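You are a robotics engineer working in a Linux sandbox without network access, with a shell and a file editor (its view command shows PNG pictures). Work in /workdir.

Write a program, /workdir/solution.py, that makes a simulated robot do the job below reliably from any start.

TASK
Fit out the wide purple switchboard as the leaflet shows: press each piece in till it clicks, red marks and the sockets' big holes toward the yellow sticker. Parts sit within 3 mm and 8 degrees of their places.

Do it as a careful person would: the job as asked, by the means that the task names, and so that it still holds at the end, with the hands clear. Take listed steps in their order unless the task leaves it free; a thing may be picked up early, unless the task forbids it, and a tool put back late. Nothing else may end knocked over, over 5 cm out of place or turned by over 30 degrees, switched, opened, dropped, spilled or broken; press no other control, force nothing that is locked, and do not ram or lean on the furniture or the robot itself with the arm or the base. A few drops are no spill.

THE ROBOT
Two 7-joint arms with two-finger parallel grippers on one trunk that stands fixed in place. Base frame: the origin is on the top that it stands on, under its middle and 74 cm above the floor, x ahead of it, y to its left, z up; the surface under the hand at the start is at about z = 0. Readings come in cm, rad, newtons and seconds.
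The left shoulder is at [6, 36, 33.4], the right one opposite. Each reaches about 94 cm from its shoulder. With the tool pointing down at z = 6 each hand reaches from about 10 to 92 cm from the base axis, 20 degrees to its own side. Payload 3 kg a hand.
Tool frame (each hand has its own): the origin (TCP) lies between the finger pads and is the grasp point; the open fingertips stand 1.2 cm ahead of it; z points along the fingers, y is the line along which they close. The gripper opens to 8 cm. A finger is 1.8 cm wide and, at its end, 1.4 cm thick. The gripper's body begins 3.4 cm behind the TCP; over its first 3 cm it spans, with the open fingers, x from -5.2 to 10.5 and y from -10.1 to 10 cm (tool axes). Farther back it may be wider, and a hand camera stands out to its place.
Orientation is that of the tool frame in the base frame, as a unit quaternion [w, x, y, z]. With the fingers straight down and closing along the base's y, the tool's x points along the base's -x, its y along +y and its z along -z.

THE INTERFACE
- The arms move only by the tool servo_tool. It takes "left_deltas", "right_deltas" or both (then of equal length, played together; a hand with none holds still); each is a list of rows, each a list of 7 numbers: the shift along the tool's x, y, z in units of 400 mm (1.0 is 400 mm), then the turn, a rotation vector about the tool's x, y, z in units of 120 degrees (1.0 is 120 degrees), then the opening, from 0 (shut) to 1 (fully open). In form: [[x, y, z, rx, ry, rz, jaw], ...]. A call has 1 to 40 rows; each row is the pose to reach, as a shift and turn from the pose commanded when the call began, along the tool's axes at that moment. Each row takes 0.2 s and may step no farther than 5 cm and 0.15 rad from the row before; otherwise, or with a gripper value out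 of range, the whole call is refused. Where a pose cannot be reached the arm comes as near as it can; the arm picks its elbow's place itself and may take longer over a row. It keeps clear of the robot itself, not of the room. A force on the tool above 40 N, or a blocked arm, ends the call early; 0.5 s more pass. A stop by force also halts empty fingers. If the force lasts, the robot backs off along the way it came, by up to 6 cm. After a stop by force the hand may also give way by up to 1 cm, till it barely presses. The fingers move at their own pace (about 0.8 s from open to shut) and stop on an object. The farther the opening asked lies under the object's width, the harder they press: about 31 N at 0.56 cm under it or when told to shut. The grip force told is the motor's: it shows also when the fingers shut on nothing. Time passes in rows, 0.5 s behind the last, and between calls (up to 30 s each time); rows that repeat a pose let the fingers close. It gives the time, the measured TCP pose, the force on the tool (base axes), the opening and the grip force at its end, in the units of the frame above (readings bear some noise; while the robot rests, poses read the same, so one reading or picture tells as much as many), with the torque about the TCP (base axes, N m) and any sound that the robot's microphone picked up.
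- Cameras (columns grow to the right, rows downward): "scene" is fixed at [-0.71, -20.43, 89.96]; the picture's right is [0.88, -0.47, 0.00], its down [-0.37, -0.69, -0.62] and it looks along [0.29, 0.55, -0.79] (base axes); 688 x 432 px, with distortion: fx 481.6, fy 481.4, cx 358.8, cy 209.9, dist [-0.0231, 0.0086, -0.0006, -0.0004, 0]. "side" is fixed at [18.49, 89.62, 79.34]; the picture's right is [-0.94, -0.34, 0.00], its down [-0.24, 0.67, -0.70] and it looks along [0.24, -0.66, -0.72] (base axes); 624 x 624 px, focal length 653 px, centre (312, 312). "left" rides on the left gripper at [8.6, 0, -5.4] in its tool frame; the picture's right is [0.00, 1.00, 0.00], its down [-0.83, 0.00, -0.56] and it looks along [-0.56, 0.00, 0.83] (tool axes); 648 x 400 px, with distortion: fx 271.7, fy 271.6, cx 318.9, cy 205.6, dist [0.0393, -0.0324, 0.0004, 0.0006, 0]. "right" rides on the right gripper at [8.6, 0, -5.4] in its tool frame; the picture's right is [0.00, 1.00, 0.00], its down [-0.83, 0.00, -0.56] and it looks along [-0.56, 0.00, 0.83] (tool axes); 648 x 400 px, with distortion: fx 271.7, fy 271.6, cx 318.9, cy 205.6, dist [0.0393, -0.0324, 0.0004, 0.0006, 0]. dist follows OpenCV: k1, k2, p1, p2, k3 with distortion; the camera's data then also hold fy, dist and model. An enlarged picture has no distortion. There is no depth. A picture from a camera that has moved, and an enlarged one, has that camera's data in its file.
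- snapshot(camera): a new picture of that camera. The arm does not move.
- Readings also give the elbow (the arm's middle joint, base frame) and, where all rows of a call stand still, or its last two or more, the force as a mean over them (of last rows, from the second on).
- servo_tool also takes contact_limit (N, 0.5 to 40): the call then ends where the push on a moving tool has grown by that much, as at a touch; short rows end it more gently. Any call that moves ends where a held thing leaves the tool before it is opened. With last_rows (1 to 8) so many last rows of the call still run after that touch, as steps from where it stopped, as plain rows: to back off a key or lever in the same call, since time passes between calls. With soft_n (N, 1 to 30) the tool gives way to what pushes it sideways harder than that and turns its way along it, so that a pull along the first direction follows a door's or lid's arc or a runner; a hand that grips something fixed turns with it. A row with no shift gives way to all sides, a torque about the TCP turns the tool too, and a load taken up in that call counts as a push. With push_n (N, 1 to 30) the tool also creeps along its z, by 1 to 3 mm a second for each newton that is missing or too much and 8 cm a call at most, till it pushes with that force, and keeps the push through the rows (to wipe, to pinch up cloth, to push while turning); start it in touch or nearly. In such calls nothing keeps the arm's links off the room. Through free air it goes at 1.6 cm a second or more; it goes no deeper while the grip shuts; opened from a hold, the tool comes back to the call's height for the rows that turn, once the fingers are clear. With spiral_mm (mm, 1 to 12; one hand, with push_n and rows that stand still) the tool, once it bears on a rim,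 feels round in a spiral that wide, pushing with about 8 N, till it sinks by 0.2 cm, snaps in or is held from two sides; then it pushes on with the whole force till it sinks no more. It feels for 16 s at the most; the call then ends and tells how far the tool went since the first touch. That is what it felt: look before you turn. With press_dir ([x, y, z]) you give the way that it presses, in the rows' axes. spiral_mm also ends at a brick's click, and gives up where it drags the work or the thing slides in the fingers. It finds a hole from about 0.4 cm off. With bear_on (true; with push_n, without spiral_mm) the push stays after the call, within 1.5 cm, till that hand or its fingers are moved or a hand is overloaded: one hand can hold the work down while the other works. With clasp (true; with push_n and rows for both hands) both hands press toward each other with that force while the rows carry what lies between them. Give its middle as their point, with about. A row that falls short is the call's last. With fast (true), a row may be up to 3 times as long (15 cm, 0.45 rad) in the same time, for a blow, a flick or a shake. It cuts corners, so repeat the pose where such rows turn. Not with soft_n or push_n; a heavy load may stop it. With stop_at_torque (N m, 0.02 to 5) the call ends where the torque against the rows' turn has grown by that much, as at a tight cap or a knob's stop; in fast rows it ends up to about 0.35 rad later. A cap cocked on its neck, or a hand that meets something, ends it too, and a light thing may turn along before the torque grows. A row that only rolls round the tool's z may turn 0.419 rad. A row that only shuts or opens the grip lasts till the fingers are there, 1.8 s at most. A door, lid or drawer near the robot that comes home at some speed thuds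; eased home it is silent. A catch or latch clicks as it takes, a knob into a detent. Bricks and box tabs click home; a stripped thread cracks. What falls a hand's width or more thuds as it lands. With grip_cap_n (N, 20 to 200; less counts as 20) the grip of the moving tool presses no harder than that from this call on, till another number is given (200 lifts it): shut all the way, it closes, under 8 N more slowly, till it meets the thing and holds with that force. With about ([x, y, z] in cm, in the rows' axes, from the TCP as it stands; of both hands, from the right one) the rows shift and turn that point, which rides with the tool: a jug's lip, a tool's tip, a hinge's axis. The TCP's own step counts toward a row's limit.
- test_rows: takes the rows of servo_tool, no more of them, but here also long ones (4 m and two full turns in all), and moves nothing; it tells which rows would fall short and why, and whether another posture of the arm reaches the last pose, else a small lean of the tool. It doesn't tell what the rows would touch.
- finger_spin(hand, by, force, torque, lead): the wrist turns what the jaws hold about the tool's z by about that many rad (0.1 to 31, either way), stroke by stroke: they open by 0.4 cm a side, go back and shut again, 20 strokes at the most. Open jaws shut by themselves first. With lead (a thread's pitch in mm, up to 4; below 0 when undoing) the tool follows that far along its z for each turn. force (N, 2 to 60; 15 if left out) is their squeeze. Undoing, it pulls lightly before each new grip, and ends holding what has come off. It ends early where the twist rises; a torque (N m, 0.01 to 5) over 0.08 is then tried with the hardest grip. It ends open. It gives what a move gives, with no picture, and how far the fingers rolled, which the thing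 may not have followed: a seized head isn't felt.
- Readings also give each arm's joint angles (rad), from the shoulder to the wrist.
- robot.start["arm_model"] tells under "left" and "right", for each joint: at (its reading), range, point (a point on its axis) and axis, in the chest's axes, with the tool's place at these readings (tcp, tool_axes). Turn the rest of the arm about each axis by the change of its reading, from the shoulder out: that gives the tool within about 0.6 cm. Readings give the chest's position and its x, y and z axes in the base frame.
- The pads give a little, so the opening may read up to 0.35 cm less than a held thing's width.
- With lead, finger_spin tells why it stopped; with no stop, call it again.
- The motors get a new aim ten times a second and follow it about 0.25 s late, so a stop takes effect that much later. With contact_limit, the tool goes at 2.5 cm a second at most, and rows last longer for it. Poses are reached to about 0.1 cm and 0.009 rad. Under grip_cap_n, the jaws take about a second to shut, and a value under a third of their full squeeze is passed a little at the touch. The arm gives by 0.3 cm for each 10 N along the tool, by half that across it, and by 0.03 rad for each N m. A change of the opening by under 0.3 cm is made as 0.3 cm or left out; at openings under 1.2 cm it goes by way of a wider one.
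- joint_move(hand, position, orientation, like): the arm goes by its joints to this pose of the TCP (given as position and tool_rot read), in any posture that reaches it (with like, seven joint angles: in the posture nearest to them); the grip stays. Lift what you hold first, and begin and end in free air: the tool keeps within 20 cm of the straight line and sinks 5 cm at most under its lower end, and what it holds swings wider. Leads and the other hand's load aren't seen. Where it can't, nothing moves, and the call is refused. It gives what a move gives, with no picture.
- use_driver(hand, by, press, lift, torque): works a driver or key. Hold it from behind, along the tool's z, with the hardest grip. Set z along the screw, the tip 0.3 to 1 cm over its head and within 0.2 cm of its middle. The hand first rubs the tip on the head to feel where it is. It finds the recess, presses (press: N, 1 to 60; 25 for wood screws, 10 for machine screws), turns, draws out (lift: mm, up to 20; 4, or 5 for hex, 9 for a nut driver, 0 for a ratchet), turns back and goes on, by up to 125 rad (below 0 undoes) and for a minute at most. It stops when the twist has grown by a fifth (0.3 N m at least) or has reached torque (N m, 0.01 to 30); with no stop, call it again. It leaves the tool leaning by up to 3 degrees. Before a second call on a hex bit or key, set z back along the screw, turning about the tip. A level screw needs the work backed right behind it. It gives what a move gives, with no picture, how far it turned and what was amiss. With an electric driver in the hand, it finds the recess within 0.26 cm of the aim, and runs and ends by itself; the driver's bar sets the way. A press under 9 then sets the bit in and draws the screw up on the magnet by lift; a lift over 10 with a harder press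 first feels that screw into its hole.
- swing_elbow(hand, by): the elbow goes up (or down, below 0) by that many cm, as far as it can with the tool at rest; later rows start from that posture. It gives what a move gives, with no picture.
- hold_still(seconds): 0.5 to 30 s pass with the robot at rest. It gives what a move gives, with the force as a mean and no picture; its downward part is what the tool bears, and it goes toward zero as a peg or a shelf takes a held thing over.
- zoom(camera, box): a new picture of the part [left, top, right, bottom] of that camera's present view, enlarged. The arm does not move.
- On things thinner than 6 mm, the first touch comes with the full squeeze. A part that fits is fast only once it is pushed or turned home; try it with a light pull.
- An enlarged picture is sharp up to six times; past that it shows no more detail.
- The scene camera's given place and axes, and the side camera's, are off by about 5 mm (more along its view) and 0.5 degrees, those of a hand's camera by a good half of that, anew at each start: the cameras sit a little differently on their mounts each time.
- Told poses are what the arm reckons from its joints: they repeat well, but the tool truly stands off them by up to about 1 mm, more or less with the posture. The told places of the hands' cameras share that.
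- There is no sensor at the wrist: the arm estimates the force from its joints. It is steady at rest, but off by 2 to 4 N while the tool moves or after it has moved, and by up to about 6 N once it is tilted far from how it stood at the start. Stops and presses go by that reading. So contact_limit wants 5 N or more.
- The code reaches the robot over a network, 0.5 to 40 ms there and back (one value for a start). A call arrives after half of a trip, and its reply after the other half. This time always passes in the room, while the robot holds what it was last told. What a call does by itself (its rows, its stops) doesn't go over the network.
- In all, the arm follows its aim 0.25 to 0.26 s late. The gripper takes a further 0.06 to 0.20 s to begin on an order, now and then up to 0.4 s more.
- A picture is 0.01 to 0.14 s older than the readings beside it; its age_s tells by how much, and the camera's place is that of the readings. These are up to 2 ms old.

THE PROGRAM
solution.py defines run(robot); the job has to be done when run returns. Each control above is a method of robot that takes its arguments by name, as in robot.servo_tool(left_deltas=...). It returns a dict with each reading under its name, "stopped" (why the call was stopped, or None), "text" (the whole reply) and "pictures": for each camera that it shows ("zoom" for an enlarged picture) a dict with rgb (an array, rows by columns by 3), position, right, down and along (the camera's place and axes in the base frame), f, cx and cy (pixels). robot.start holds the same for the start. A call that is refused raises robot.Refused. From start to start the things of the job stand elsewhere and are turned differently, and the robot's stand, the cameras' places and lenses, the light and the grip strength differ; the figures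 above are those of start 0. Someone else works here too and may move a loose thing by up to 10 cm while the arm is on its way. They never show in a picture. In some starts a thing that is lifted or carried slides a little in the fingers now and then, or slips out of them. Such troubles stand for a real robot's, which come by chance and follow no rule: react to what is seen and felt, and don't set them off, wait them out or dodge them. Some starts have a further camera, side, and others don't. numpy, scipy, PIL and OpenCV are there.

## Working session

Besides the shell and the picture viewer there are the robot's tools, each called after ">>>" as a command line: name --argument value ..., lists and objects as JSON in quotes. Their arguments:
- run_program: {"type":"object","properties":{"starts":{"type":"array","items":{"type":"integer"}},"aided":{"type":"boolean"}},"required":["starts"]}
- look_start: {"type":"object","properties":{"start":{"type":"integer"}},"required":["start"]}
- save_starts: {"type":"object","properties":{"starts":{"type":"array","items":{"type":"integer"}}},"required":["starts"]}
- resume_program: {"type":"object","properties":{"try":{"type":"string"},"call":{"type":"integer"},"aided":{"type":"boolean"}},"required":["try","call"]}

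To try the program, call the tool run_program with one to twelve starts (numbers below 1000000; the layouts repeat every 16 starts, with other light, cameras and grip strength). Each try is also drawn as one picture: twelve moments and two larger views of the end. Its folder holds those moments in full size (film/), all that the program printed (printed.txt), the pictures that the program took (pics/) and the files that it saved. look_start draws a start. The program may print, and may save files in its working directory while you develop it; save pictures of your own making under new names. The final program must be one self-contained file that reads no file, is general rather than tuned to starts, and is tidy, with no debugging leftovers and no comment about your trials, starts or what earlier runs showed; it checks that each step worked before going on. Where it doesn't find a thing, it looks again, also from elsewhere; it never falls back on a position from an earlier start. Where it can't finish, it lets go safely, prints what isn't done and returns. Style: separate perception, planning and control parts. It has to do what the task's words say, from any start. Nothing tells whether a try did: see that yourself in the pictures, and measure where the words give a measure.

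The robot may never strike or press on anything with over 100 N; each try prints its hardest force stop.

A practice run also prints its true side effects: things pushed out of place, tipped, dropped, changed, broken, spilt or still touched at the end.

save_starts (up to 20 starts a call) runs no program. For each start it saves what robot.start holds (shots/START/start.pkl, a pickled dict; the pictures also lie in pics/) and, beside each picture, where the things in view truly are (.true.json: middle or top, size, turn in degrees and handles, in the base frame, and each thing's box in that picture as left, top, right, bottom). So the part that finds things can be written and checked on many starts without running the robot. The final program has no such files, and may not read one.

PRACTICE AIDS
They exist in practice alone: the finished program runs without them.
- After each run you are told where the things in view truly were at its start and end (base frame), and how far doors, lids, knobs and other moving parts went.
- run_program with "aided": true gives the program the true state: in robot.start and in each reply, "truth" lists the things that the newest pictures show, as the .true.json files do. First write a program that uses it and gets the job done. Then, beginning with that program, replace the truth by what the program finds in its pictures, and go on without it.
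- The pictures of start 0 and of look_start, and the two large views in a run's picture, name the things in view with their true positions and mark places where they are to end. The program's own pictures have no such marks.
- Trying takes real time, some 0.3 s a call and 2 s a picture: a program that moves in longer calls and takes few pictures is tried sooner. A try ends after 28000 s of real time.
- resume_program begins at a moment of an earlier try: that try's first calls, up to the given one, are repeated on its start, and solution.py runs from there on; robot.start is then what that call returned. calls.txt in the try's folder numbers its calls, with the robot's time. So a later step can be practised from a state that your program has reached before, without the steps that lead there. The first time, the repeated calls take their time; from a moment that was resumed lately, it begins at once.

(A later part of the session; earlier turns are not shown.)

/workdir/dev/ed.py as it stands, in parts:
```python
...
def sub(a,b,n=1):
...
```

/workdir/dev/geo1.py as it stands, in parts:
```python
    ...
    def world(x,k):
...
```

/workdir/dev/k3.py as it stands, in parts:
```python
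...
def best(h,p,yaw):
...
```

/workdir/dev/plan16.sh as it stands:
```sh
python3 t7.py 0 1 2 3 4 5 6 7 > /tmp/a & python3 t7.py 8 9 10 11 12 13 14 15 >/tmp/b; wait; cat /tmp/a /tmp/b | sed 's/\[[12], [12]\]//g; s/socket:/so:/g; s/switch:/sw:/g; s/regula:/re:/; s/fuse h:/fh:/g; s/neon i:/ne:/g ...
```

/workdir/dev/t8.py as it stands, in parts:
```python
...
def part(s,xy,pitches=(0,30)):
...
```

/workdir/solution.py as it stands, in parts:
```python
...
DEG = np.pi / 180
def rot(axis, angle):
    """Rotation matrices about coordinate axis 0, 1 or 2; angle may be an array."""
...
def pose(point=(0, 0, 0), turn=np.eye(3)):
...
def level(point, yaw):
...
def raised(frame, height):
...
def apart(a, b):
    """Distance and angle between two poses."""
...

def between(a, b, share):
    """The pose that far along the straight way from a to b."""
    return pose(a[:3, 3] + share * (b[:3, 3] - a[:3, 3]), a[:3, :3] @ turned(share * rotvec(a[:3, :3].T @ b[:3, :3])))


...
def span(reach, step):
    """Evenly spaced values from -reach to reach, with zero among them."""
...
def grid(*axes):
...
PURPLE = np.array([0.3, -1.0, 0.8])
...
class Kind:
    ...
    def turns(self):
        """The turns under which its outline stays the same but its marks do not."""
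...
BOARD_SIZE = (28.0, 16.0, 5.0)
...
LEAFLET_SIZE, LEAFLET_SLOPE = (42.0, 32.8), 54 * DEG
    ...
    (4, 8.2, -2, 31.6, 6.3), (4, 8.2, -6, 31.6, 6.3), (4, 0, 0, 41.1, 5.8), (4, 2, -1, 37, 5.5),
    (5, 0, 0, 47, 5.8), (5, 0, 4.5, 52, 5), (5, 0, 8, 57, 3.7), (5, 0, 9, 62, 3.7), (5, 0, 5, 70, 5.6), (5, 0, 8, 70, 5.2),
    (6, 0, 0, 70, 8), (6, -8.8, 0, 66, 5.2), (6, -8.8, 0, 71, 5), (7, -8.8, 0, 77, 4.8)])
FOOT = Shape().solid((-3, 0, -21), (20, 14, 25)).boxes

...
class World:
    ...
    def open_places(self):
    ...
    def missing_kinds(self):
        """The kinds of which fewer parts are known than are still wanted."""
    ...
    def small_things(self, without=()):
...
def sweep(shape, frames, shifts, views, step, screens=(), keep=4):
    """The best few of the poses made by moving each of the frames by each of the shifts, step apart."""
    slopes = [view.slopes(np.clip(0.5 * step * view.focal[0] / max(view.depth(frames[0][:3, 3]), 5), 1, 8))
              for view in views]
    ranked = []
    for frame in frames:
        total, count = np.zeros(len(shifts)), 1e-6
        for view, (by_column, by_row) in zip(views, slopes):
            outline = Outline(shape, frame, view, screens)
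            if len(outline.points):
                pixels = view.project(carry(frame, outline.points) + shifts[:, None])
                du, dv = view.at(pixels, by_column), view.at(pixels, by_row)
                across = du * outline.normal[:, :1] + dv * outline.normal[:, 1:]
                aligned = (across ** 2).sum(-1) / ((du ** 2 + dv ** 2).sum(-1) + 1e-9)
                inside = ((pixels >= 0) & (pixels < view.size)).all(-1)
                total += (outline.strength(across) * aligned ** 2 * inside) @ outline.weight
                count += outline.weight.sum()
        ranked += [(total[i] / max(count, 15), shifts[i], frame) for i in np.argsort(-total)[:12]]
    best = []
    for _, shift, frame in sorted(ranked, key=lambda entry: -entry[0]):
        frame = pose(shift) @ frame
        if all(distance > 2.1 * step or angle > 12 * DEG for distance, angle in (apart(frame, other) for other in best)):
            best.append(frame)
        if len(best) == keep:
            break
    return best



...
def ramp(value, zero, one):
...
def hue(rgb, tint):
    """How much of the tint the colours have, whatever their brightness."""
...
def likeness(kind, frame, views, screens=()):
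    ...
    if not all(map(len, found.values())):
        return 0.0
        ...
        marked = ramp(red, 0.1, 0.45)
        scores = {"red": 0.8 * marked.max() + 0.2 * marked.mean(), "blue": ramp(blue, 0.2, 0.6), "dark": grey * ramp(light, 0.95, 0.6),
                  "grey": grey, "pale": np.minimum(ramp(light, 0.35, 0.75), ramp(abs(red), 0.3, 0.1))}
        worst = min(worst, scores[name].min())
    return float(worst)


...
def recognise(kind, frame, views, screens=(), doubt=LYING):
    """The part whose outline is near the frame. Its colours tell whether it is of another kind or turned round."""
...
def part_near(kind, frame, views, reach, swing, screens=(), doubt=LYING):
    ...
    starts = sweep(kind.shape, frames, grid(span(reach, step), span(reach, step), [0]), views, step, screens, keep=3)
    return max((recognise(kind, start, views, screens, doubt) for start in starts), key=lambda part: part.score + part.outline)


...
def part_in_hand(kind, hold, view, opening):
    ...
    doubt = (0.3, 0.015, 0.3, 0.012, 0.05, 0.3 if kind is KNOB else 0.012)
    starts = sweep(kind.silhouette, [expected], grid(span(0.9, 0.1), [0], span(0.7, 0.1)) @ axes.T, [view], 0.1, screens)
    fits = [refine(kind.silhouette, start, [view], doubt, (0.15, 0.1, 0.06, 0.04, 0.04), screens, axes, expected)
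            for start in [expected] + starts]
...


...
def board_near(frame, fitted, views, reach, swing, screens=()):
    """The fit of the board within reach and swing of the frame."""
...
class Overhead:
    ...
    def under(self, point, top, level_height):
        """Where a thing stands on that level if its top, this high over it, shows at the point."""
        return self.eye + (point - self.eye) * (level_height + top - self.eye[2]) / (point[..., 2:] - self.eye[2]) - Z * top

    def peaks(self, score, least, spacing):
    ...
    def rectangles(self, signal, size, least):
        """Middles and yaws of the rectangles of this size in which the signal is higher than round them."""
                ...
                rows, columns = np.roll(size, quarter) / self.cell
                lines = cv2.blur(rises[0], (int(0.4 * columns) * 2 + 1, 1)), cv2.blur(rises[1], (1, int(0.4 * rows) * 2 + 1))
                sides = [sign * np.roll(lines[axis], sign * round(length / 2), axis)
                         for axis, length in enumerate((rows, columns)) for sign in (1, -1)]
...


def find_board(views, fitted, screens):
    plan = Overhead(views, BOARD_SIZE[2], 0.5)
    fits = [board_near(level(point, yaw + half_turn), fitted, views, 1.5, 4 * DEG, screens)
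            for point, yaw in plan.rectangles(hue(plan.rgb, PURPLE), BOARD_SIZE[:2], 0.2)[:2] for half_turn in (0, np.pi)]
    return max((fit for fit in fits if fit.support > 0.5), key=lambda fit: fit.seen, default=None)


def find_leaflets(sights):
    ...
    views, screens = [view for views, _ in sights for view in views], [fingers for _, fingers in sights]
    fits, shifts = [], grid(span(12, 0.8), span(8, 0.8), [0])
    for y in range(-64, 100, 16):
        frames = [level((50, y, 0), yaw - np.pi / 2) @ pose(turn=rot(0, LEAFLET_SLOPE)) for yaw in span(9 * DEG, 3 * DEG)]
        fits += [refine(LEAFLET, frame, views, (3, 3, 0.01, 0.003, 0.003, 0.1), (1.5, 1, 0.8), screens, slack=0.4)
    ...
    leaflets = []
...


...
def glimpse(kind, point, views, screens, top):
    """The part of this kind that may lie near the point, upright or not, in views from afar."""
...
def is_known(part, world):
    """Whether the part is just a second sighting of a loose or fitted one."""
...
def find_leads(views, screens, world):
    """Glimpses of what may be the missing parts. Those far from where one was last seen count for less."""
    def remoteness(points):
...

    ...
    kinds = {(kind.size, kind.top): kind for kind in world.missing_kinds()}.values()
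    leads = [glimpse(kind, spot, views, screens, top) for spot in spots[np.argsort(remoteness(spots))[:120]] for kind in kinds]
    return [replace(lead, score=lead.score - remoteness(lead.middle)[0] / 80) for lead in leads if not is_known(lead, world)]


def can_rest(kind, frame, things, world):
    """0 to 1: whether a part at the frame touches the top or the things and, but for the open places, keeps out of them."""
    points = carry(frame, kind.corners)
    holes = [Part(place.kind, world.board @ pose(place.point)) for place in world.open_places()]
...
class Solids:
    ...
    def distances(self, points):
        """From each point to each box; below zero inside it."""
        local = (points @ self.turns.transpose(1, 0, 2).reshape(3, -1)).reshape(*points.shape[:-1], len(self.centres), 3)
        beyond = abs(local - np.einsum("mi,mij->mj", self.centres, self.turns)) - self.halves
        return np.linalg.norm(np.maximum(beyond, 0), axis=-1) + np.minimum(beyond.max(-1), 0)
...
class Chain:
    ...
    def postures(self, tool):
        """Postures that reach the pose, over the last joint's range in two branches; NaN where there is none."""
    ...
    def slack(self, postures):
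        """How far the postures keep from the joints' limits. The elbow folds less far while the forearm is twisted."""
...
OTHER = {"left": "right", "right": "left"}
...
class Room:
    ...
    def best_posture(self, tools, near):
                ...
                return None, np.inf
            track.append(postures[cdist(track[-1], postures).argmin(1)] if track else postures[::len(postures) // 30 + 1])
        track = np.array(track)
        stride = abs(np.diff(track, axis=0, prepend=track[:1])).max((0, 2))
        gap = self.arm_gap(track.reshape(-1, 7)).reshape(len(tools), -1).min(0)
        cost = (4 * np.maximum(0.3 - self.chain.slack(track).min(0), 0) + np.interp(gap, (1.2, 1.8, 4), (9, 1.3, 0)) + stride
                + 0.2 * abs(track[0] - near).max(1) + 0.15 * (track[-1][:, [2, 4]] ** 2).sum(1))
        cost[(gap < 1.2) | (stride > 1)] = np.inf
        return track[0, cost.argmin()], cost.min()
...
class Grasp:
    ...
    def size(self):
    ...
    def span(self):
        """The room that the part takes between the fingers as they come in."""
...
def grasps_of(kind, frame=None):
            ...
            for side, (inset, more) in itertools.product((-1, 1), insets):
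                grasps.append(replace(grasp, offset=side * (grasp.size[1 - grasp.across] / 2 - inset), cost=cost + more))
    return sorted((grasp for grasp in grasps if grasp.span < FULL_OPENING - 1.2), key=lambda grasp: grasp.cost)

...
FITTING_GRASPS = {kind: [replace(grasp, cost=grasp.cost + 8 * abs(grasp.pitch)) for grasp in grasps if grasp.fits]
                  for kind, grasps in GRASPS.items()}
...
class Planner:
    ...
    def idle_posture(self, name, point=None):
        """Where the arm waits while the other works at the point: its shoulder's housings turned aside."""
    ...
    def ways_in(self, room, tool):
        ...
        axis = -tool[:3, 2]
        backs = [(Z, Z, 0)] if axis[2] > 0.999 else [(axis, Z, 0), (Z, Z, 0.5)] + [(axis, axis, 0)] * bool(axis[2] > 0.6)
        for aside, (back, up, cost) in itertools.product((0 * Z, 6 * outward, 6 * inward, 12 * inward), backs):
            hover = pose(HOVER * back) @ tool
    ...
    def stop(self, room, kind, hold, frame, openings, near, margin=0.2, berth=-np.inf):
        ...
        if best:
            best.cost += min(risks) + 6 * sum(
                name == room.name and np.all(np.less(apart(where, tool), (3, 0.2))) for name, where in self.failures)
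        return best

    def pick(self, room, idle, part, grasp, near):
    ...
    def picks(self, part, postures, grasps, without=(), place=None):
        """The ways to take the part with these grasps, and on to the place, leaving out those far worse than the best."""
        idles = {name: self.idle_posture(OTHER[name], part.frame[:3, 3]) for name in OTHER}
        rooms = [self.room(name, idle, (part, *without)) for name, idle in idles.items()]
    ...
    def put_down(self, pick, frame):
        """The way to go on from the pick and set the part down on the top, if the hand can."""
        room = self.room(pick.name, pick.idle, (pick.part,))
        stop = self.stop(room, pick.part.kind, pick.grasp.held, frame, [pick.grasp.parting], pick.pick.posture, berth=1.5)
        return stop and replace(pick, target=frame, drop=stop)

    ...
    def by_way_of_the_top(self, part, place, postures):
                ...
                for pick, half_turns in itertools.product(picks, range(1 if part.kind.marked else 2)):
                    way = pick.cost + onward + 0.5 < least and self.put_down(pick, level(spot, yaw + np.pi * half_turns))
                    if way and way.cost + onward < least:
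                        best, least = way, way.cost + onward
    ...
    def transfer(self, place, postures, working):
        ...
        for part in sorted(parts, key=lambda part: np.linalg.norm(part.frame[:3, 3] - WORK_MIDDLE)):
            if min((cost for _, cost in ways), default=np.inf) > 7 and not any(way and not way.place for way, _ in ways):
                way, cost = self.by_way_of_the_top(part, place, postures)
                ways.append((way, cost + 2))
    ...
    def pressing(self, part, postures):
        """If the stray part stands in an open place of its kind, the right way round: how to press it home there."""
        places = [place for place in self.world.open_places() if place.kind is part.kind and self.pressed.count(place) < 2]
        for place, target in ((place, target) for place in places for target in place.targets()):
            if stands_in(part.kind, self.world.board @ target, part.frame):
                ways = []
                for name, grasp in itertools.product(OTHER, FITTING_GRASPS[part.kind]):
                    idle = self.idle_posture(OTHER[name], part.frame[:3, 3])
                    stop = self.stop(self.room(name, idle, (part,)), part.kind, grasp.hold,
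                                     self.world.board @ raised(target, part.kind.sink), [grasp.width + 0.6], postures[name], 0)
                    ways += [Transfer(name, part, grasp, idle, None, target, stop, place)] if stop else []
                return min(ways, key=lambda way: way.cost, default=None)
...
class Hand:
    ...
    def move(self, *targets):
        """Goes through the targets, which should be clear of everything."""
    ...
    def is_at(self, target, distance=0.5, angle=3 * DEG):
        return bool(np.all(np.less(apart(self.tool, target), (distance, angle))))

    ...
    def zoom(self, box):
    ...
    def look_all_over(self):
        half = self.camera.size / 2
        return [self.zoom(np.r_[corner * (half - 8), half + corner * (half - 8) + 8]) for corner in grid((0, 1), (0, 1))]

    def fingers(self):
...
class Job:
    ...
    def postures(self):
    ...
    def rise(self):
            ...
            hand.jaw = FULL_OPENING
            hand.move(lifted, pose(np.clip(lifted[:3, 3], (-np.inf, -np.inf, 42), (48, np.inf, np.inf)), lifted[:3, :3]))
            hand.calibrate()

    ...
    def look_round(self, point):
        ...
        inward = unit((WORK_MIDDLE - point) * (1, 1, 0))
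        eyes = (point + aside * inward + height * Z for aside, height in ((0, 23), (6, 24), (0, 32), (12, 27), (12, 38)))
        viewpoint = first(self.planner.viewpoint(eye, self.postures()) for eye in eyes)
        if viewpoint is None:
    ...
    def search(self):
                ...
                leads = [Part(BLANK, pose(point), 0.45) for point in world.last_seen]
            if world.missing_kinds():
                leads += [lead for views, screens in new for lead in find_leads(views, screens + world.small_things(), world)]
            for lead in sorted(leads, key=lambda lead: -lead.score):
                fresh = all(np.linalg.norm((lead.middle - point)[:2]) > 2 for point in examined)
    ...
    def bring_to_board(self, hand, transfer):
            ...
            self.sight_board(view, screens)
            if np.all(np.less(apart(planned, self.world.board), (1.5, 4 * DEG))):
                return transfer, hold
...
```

```bash
cd /workdir/dev; python3 - <<'E'
from ed import *
sub('''    (5, 0, 0, 47, 5.8), (5, 0, 4.5, 52, 5), (5, 0, 8, 57, 3.7), (5, 0, 9, 62, 3.7), (5, 0, 5, 70, 5.6), (5, 0, 8, 70, 5.2),
''','''    (5, 0, 0, 47, 5.8), (5, 0, 4.5, 52, 5), (5, 0, 8, 57, 3.7), (5, 0, 9, 62, 3.7),
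    (5, 0, 5, 70, 5.6), (5, 0, 8, 70, 5.2),
''')
sub('''        if all(distance > 2.1 * step or angle > 12 * DEG for distance, angle in (apart(frame, other) for other in best)):
''','''        if not any(alike(frame, other, 2.1 * step, 12 * DEG) for other in best):
''')
sub('''def between(a, b, share):
''','''def alike(a, b, distance, angle):
    """Whether two poses are within this distance and angle of each other."""
    return bool(np.all(np.less(apart(a, b), (distance, angle))))


def between(a, b, share):
''')
sub("return bool(np.all(np.less(apart(self.tool, target), (distance, angle))))","return alike(self.tool, target, distance, angle)")
sub("np.all(np.less(apart(planned, self.world.board), (1.5, 4 * DEG)))","alike(planned, self.world.board, 1.5, 4 * DEG)")
sub('''            best.cost += min(risks) + 6 * sum(
                name == room.name and np.all(np.less(apart(where, tool), (3, 0.2))) for name, where in self.failures)
''','''            failed = sum(name == room.name and alike(where, tool, 3, 0.2) for name, where in self.failures)
            best.cost += min(risks) + 6 * failed
''')
sub('''        scores = {"red": 0.8 * marked.max() + 0.2 * marked.mean(), "blue": ramp(blue, 0.2, 0.6), "dark": grey * ramp(light, 0.95, 0.6),
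                  "grey": grey, "pale": np.minimum(ramp(light, 0.35, 0.75), ramp(abs(red), 0.3, 0.1))}
''','''        scores = {"red": 0.8 * marked.max() + 0.2 * marked.mean(), "blue": ramp(blue, 0.2, 0.6),
                  "dark": grey * ramp(light, 0.95, 0.6), "grey": grey,
                  "pale": np.minimum(ramp(light, 0.35, 0.75), ramp(abs(red), 0.3, 0.1))}
''')
sub('''    return max((recognise(kind, start, views, screens, doubt) for start in starts), key=lambda part: part.score + part.outline)
''','''    parts = [recognise(kind, start, views, screens, doubt) for start in starts]
    return max(parts, key=lambda part: part.score + part.outline)
''')
sub('''    starts = sweep(kind.silhouette, [expected], grid(span(0.9, 0.1), [0], span(0.7, 0.1)) @ axes.T, [view], 0.1, screens)
''','''    slides = grid(span(0.9, 0.1), [0], span(0.7, 0.1)) @ axes.T
    starts = sweep(kind.silhouette, [expected], slides, [view], 0.1, screens)
''')
sub('''        return self.eye + (point - self.eye) * (level_height + top - self.eye[2]) / (point[..., 2:] - self.eye[2]) - Z * top
''','''        stretch = (level_height + top - self.eye[2]) / (point[..., 2:] - self.eye[2])
        return self.eye + (point - self.eye) * stretch - Z * top
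''')
sub('''                lines = cv2.blur(rises[0], (int(0.4 * columns) * 2 + 1, 1)), cv2.blur(rises[1], (1, int(0.4 * rows) * 2 + 1))
''','''                lines = (cv2.blur(rises[0], (int(0.4 * columns) * 2 + 1, 1)),
                         cv2.blur(rises[1], (1, int(0.4 * rows) * 2 + 1)))
''')
sub('''    fits = [board_near(level(point, yaw + half_turn), fitted, views, 1.5, 4 * DEG, screens)
            for point, yaw in plan.rectangles(hue(plan.rgb, PURPLE), BOARD_SIZE[:2], 0.2)[:2] for half_turn in (0, np.pi)]
''','''    outlines = plan.rectangles(hue(plan.rgb, PURPLE), BOARD_SIZE[:2], 0.2)[:2]
    fits = [board_near(level(point, yaw + half_turn), fitted, views, 1.5, 4 * DEG, screens)
            for point, yaw in outlines for half_turn in (0, np.pi)]
''')
sub('''    fits, shifts = [], grid(span(12, 0.8), span(8, 0.8), [0])
''','''    fits, shifts, lean = [], grid(span(12, 0.8), span(8, 0.8), [0]), pose(turn=rot(0, LEAFLET_SLOPE))
''')
sub("level((50, y, 0), yaw - np.pi / 2) @ pose(turn=rot(0, LEAFLET_SLOPE)) for","level((50, y, 0), yaw - np.pi / 2) @ lean for")
sub('''    leads = [glimpse(kind, spot, views, screens, top) for spot in spots[np.argsort(remoteness(spots))[:120]] for kind in kinds]
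    return [replace(lead, score=lead.score - remoteness(lead.middle)[0] / 80) for lead in leads if not is_known(lead, world)]
''','''    nearest = spots[np.argsort(remoteness(spots))[:120]]
    leads = [glimpse(kind, spot, views, screens, top) for spot in nearest for kind in kinds]
    return [replace(lead, score=lead.score - remoteness(lead.middle)[0] / 80)
            for lead in leads if not is_known(lead, world)]
''')
sub('''    """0 to 1: whether a part at the frame touches the top or the things and, but for the open places, keeps out of them."""
''','''    """0 to 1: whether a part at the frame touches the top or the things, and enters nothing but an open place."""
''')
sub('''        local = (points @ self.turns.transpose(1, 0, 2).reshape(3, -1)).reshape(*points.shape[:-1], len(self.centres), 3)
''','''        axes = self.turns.transpose(1, 0, 2).reshape(3, -1)
        local = (points @ axes).reshape(*points.shape[:-1], len(self.centres), 3)
''')
sub('''            track.append(postures[cdist(track[-1], postures).argmin(1)] if track else postures[::len(postures) // 30 + 1])
''','''            chosen = cdist(track[-1], postures).argmin(1) if track else slice(None, None, len(postures) // 30 + 1)
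            track.append(postures[chosen])
''')
sub('''        cost = (4 * np.maximum(0.3 - self.chain.slack(track).min(0), 0) + np.interp(gap, (1.2, 1.8, 4), (9, 1.3, 0)) + stride
                + 0.2 * abs(track[0] - near).max(1) + 0.15 * (track[-1][:, [2, 4]] ** 2).sum(1))
''','''        cost = (4 * np.maximum(0.3 - self.chain.slack(track).min(0), 0) + np.interp(gap, (1.2, 1.8, 4), (9, 1.3, 0))
                + stride + 0.2 * abs(track[0] - near).max(1) + 0.15 * (track[-1][:, [2, 4]] ** 2).sum(1))
''')
sub('''                grasps.append(replace(grasp, offset=side * (grasp.size[1 - grasp.across] / 2 - inset), cost=cost + more))
''','''                offset = side * (grasp.size[1 - grasp.across] / 2 - inset)
                grasps.append(replace(grasp, offset=offset, cost=cost + more))
''')
sub('''        backs = [(Z, Z, 0)] if axis[2] > 0.999 else [(axis, Z, 0), (Z, Z, 0.5)] + [(axis, axis, 0)] * bool(axis[2] > 0.6)
''','''        leaning = [(axis, Z, 0), (Z, Z, 0.5)] + [(axis, axis, 0)] * bool(axis[2] > 0.6)
        backs = [(Z, Z, 0)] if axis[2] > 0.999 else leaning
''')
sub('''        """The ways to take the part with these grasps, and on to the place, leaving out those far worse than the best."""
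''','''        """The ways to take the part with these grasps, and on to the place, but for those far worse than the best."""
''')
sub('''        room = self.room(pick.name, pick.idle, (pick.part,))
        stop = self.stop(room, pick.part.kind, pick.grasp.held, frame, [pick.grasp.parting], pick.pick.posture, berth=1.5)
''','''        room, grasp = self.room(pick.name, pick.idle, (pick.part,)), pick.grasp
        stop = self.stop(room, pick.part.kind, grasp.held, frame, [grasp.parting], pick.pick.posture, berth=1.5)
''')
sub('''                    way = pick.cost + onward + 0.5 < least and self.put_down(pick, level(spot, yaw + np.pi * half_turns))
''','''                    frame = level(spot, yaw + np.pi * half_turns)
                    way = pick.cost + onward + 0.5 < least and self.put_down(pick, frame)
''')
sub('''            if min((cost for _, cost in ways), default=np.inf) > 7 and not any(way and not way.place for way, _ in ways):
''','''            awkward = min((cost for _, cost in ways), default=np.inf) > 7
            if awkward and not any(way and not way.place for way, _ in ways):
''')
sub('''        places = [place for place in self.world.open_places() if place.kind is part.kind and self.pressed.count(place) < 2]
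''','''        places = [place for place in self.world.open_places()
                  if place.kind is part.kind and self.pressed.count(place) < 2]
''')
sub('''                ways = []
                for name, grasp in itertools.product(OTHER, FITTING_GRASPS[part.kind]):
                    idle = self.idle_posture(OTHER[name], part.frame[:3, 3])
                    stop = self.stop(self.room(name, idle, (part,)), part.kind, grasp.hold,
                                     self.world.board @ raised(target, part.kind.sink), [grasp.width + 0.6], postures[name], 0)
''','''                ways, on_the_rim = [], self.world.board @ raised(target, part.kind.sink)
                for name, grasp in itertools.product(OTHER, FITTING_GRASPS[part.kind]):
                    idle = self.idle_posture(OTHER[name], part.frame[:3, 3])
                    room = self.room(name, idle, (part,))
                    stop = self.stop(room, part.kind, grasp.hold, on_the_rim, [grasp.width + 0.6], postures[name], 0)
''')
sub('''        return [self.zoom(np.r_[corner * (half - 8), half + corner * (half - 8) + 8]) for corner in grid((0, 1), (0, 1))]
''','''        return [self.zoom(np.r_[corner, corner + half + 8]) for corner in grid((0, 1), (0, 1)) * (half - 8)]
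''')
sub('''            hand.move(lifted, pose(np.clip(lifted[:3, 3], (-np.inf, -np.inf, 42), (48, np.inf, np.inf)), lifted[:3, :3]))
''','''            x, y, z = lifted[:3, 3]
            hand.move(lifted, pose((min(x, 48), y, max(z, 42)), lifted[:3, :3]))
''')
sub('''        eyes = (point + aside * inward + height * Z for aside, height in ((0, 23), (6, 24), (0, 32), (12, 27), (12, 38)))
''','''        eyes = point + np.array([(0, 23), (6, 24), (0, 32), (12, 27), (12, 38)]) @ [inward, Z]
''')
sub('''            if world.missing_kinds():
                leads += [lead for views, screens in new for lead in find_leads(views, screens + world.small_things(), world)]
''','''            for views, screens in new if world.missing_kinds() else ():
                leads += find_leads(views, screens + world.small_things(), world)
''')
E
cd ..; awk 'length>120 {print FILENAME": "FNR": "$0}' src/*.py; cat dev/mk.sh; bash dev/mk.sh final; wc -l solution.py; head -20 solution.py; cd dev; export OMP_NUM_THREADS=1; bash plan16.sh 2>&1 | tail -20
```

```text
cd /workdir; if [ "$1" = final ]; then cat src/*.py > solution.py; else cat src/*.py dev/x_debug.py $* > solution.py; fi; python3 -m py_compile solution.py; wc -l solution.py
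python3 -m pyflakes solution.py 2>/dev/null | head -5; python3 dev/smoke.py | cut -c1-100
2350 solution.py
Stopping: the left hand fell short.
Not fitted: socket, socket, regulator, fuse holder, switch, switch, switch, switch, switch, blank, n
2350 solution.py
"""Fits out the wide purple switchboard in the order of its leaflet.

The file has five parts: geometry, the shapes of the things, perception, planning and control.
Lengths are in cm, angles in rad, and poses are 4 x 4 matrices in the base frame unless named otherwise.
"""
import contextlib
import functools
import itertools
from dataclasses import dataclass, field, replace

import cv2
import numpy as np
from scipy.ndimage import gaussian_filter1d
from scipy.spatial.distance import cdist
from scipy.spatial.transform import Rotation

# ======================================================================================================
# Geometry
# ======================================================================================================

0 11 s so:r2.3 so:r3.0 re:r2.4 fh:r1.0 sw:r5.8 S[15.  25.2]c2.7 sw:r2.4 sw:r2.5 S[23.5 32.2]c0.0 sw:r2.6 sw:r4.6 S[21.5 39.4]c1.5 sw:r2.6 sw:l3.2 S[34.8 48.4]c0.7 sw:r2.9 sw:l1.5 S[47.3 49.3]c0.0 sw:r2.5 bl:l4.9 ne:r2.6 knob:r0.6 fuse:r0.8
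1 8 s so:l2.4 so:l2.3 re:l0.8 fh:l2.2 sw:r2.4 sw:r2.6 sw:r3.1 sw:r5.6P sw:r2.4 S[16.5 18.2]c0.0 sw:r3.9 bl:l3.2[2, 3] S[55.1 32.8]c1.5 bl:l2.5 ne:r3.7 knob:r2.8 fuse:r3.7
2 22 s so:r4.5P so:r3.8 re:r1.1 fh:r2.4 S[14.  21.3]c1.5 fh:l2.2 sw:l2.2 S[47.8 39.9]c0.0 sw:r5.4P sw:l5.2 S[21.5 52.8]c1.5 sw:r2.7 sw:l2.0 S[44.  54.4]c0.0 sw:r2.6 sw:l2.1 S[35.7 59.9]c0.0 sw:r2.6 sw:l3.4 S[17.2 59.2]c1.5 sw:r2.5 bl:l1.3 S[47.5 62.4]c0.0 bl:r2.5 ne:r8.9P knob:r2.2 fuse:l6.1 S[24.6 47.5]c4.2 fuse:l2.0
3 13 s so:r2.2 so:l2.4 re:l1.1 fh:r2.5 S[12.7  1. ]c0.7 fh:r1.3 sw:r2.7 sw:r2.4 sw:r3.2 sw:r3.9 S[20.  26.9]c2.0 sw:r3.2 sw:r1.4 S[39.6 32.5]c0.0 sw:r3.2 bl:l0.9 S[54.3 42.6]c0.0 bl:l2.8 ne:r3.3 knob:r1.2 fuse:r3.7P
4 10 s so:r3.4 so:l2.5 re:l0.5 fh:l4.3P sw:r2.5 sw:r4.1 sw:l3.7 sw:r3.7 S[10.  17.3]c0.7 sw:r3.8 sw:r10.3 S[ 3.2 23.2]c5.7 sw:l2.8 bl:r3.0 ne:r3.2 knob:r1.8 fuse:r4.9P
5 18 s so:r3.1 so:r3.3 re:r1.3 fh:r0.9 sw:r2.5 sw:r7.1P sw:l6.5P sw:l7.7P sw:l4.1 S[22.1 43.9]c2.2 sw:l4.0 bl:l4.7 ne:r2.6 knob:r1.3 fuse:r6.5 S[15.4 27.3]c1.5 fuse:r1.3
6 14 s so:r1.6 so:r1.9 re:r1.1 fh:r1.6 sw:r4.2 S[10.5 22.4]c1.5 sw:r2.6 sw:l2.3 S[42.2 45.7]c0.0 sw:r2.6 sw:l10.5P sw:l5.5 S[16.2 46.5]c2.2 sw:r2.8 sw:l1.9 S[59.8 52.1]c0.7 sw:r3.2 bl:r2.2 S[21.  30.3]c0.0 bl:r2.5 ne:r2.5 S[11.1  4.6]c0.7 ne:r2.6 knob:r1.0 fuse:r0.8
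7 13 s so:r2.4 so:l2.1 re:l0.7 fh:l1.6 sw:r2.5 sw:r3.1 sw:r1.9 S[28.3 32.9]c0.0 sw:r3.5 sw:r1.6 S[42.1 32.5]c0.0 sw:r3.1 sw:l4.0 S[25.1 42. ]c2.2 sw:l3.0 bl:l3.6 ne:l1.1 S[20.3 -1.1]c0.0 ne:r3.2 knob:l0.7 fuse:l1.7
8 8 s so:r2.5 so:r3.3 re:r1.0 fh:r1.1 sw:r2.5 sw:r2.8 sw:r4.4 sw:l3.6 sw:l4.5 S[21.2 39.1]c2.2 sw:l4.4 bl:r2.5 ne:r2.4 knob:r0.6 fuse:l1.7
9 7 s so:l2.1 so:l3.1 S[38.  -8.3]c2.0 so:l1.3 re:l0.7 fh:l2.3 sw:r2.8 sw:r3.1 sw:r3.1 sw:l3.3 sw:r6.6P bl:r3.7 ne:l3.8 S[ 6.7 -7.4]c0.7 ne:r2.6 knob:l1.1 fuse:l1.1
10 16 s so:r2.2 so:r2.5 re:r0.9 fh:r2.1 sw:r3.8 S[19.6 29.2]c2.0 sw:r2.6 sw:l2.5 S[39.8 44.5]c0.0 sw:r2.6 sw:l4.7 S[32.2 45.6]c2.2 sw:r2.6 sw:l8.0P sw:l4.3 S[17.3 47.7]c2.2 sw:r2.9 bl:l3.6 ne:l1.2 S[ 15.5 -10.5]c0.0 ne:r2.7 knob:r0.8 fuse:r2.1
11 5 s so:l2.5 so:l2.5 re:l1.1 fh:l1.0 sw:r2.4 sw:r2.8 sw:r3.4 sw:r4.0 sw:r5.9P bl:l3.3 ne:r3.4 S[9.5 4.7]c1.5 ne:r2.9 knob:r1.9 fuse:r4.6P
12 21 s so:r2.8 so:l3.1 S[  2.6 -11.4]c0.7 so:l2.2 re:l0.8 fh:l4.5P sw:r2.8 sw:r3.8 sw:r3.9 sw:r2.6 S[24.2 35.6]c0.7 sw:r3.4 sw:l3.5[2, 3] S[57.8 36.6]c1.5 sw:l3.3 bl:r3.0 ne:l0.8 S[ 16.7 -16.2]c0.0 ne:r3.1 knob:l1.1 fuse:r9.2 S[ 7.9 22.9]c4.5 fuse:r1.5
13 17 s so:l4.7 S[11.6 -0.6]c2.0 so:l2.5 so:l2.4 S[ 14.7 -23.5]c0.7 so:l2.2 re:l2.8 S[ 50.3 -13.8]c1.5 regula:l0.6 fh:l5.7P sw:r2.5 sw:r2.4 sw:r3.3 sw:r1.4 S[12.6 15.8]c0.0 sw:r2.6 sw:r5.0 S[19.8 38. ]c3.5 sw:r3.5 bl:r15.0 S[12.2 25. ]c6.5 bl:r3.5 ne:r3.3 knob:l0.7 fuse:l4.2P
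14 10 s so:r2.8 so:l2.0 re:l0.8 fh:r0.9 sw:r2.3 sw:r2.6 sw:r4.3 S[17.9 27.9]c2.0 sw:r3.0 sw:r2.9 S[24.1 36.7]c0.7 sw:r2.9 sw:l9.4 S[57.1 38. ]c6.5 sw:l2.7 bl:l3.1 ne:r3.2 knob:l1.1 fuse:r2.5
15 18 s so:r3.4 so:r3.6 re:r1.2 fh:r1.2 sw:r2.4 sw:r5.0P sw:r2.6 S[13.7 22.7]c0.7 sw:r4.0 sw:r2.6 S[23.8 38.4]c0.7 sw:r3.2 sw:l2.0 S[53.9 41. ]c0.7 sw:l3.0 bl:l3.8 ne:l1.2 S[ 12.9 -11. ]c0.0 ne:r3.2 knob:l0.8 fuse:r0.8
```

```bash
cd /workdir; cp solution.py dev/final_v2.py
```

```text
(no output)
```

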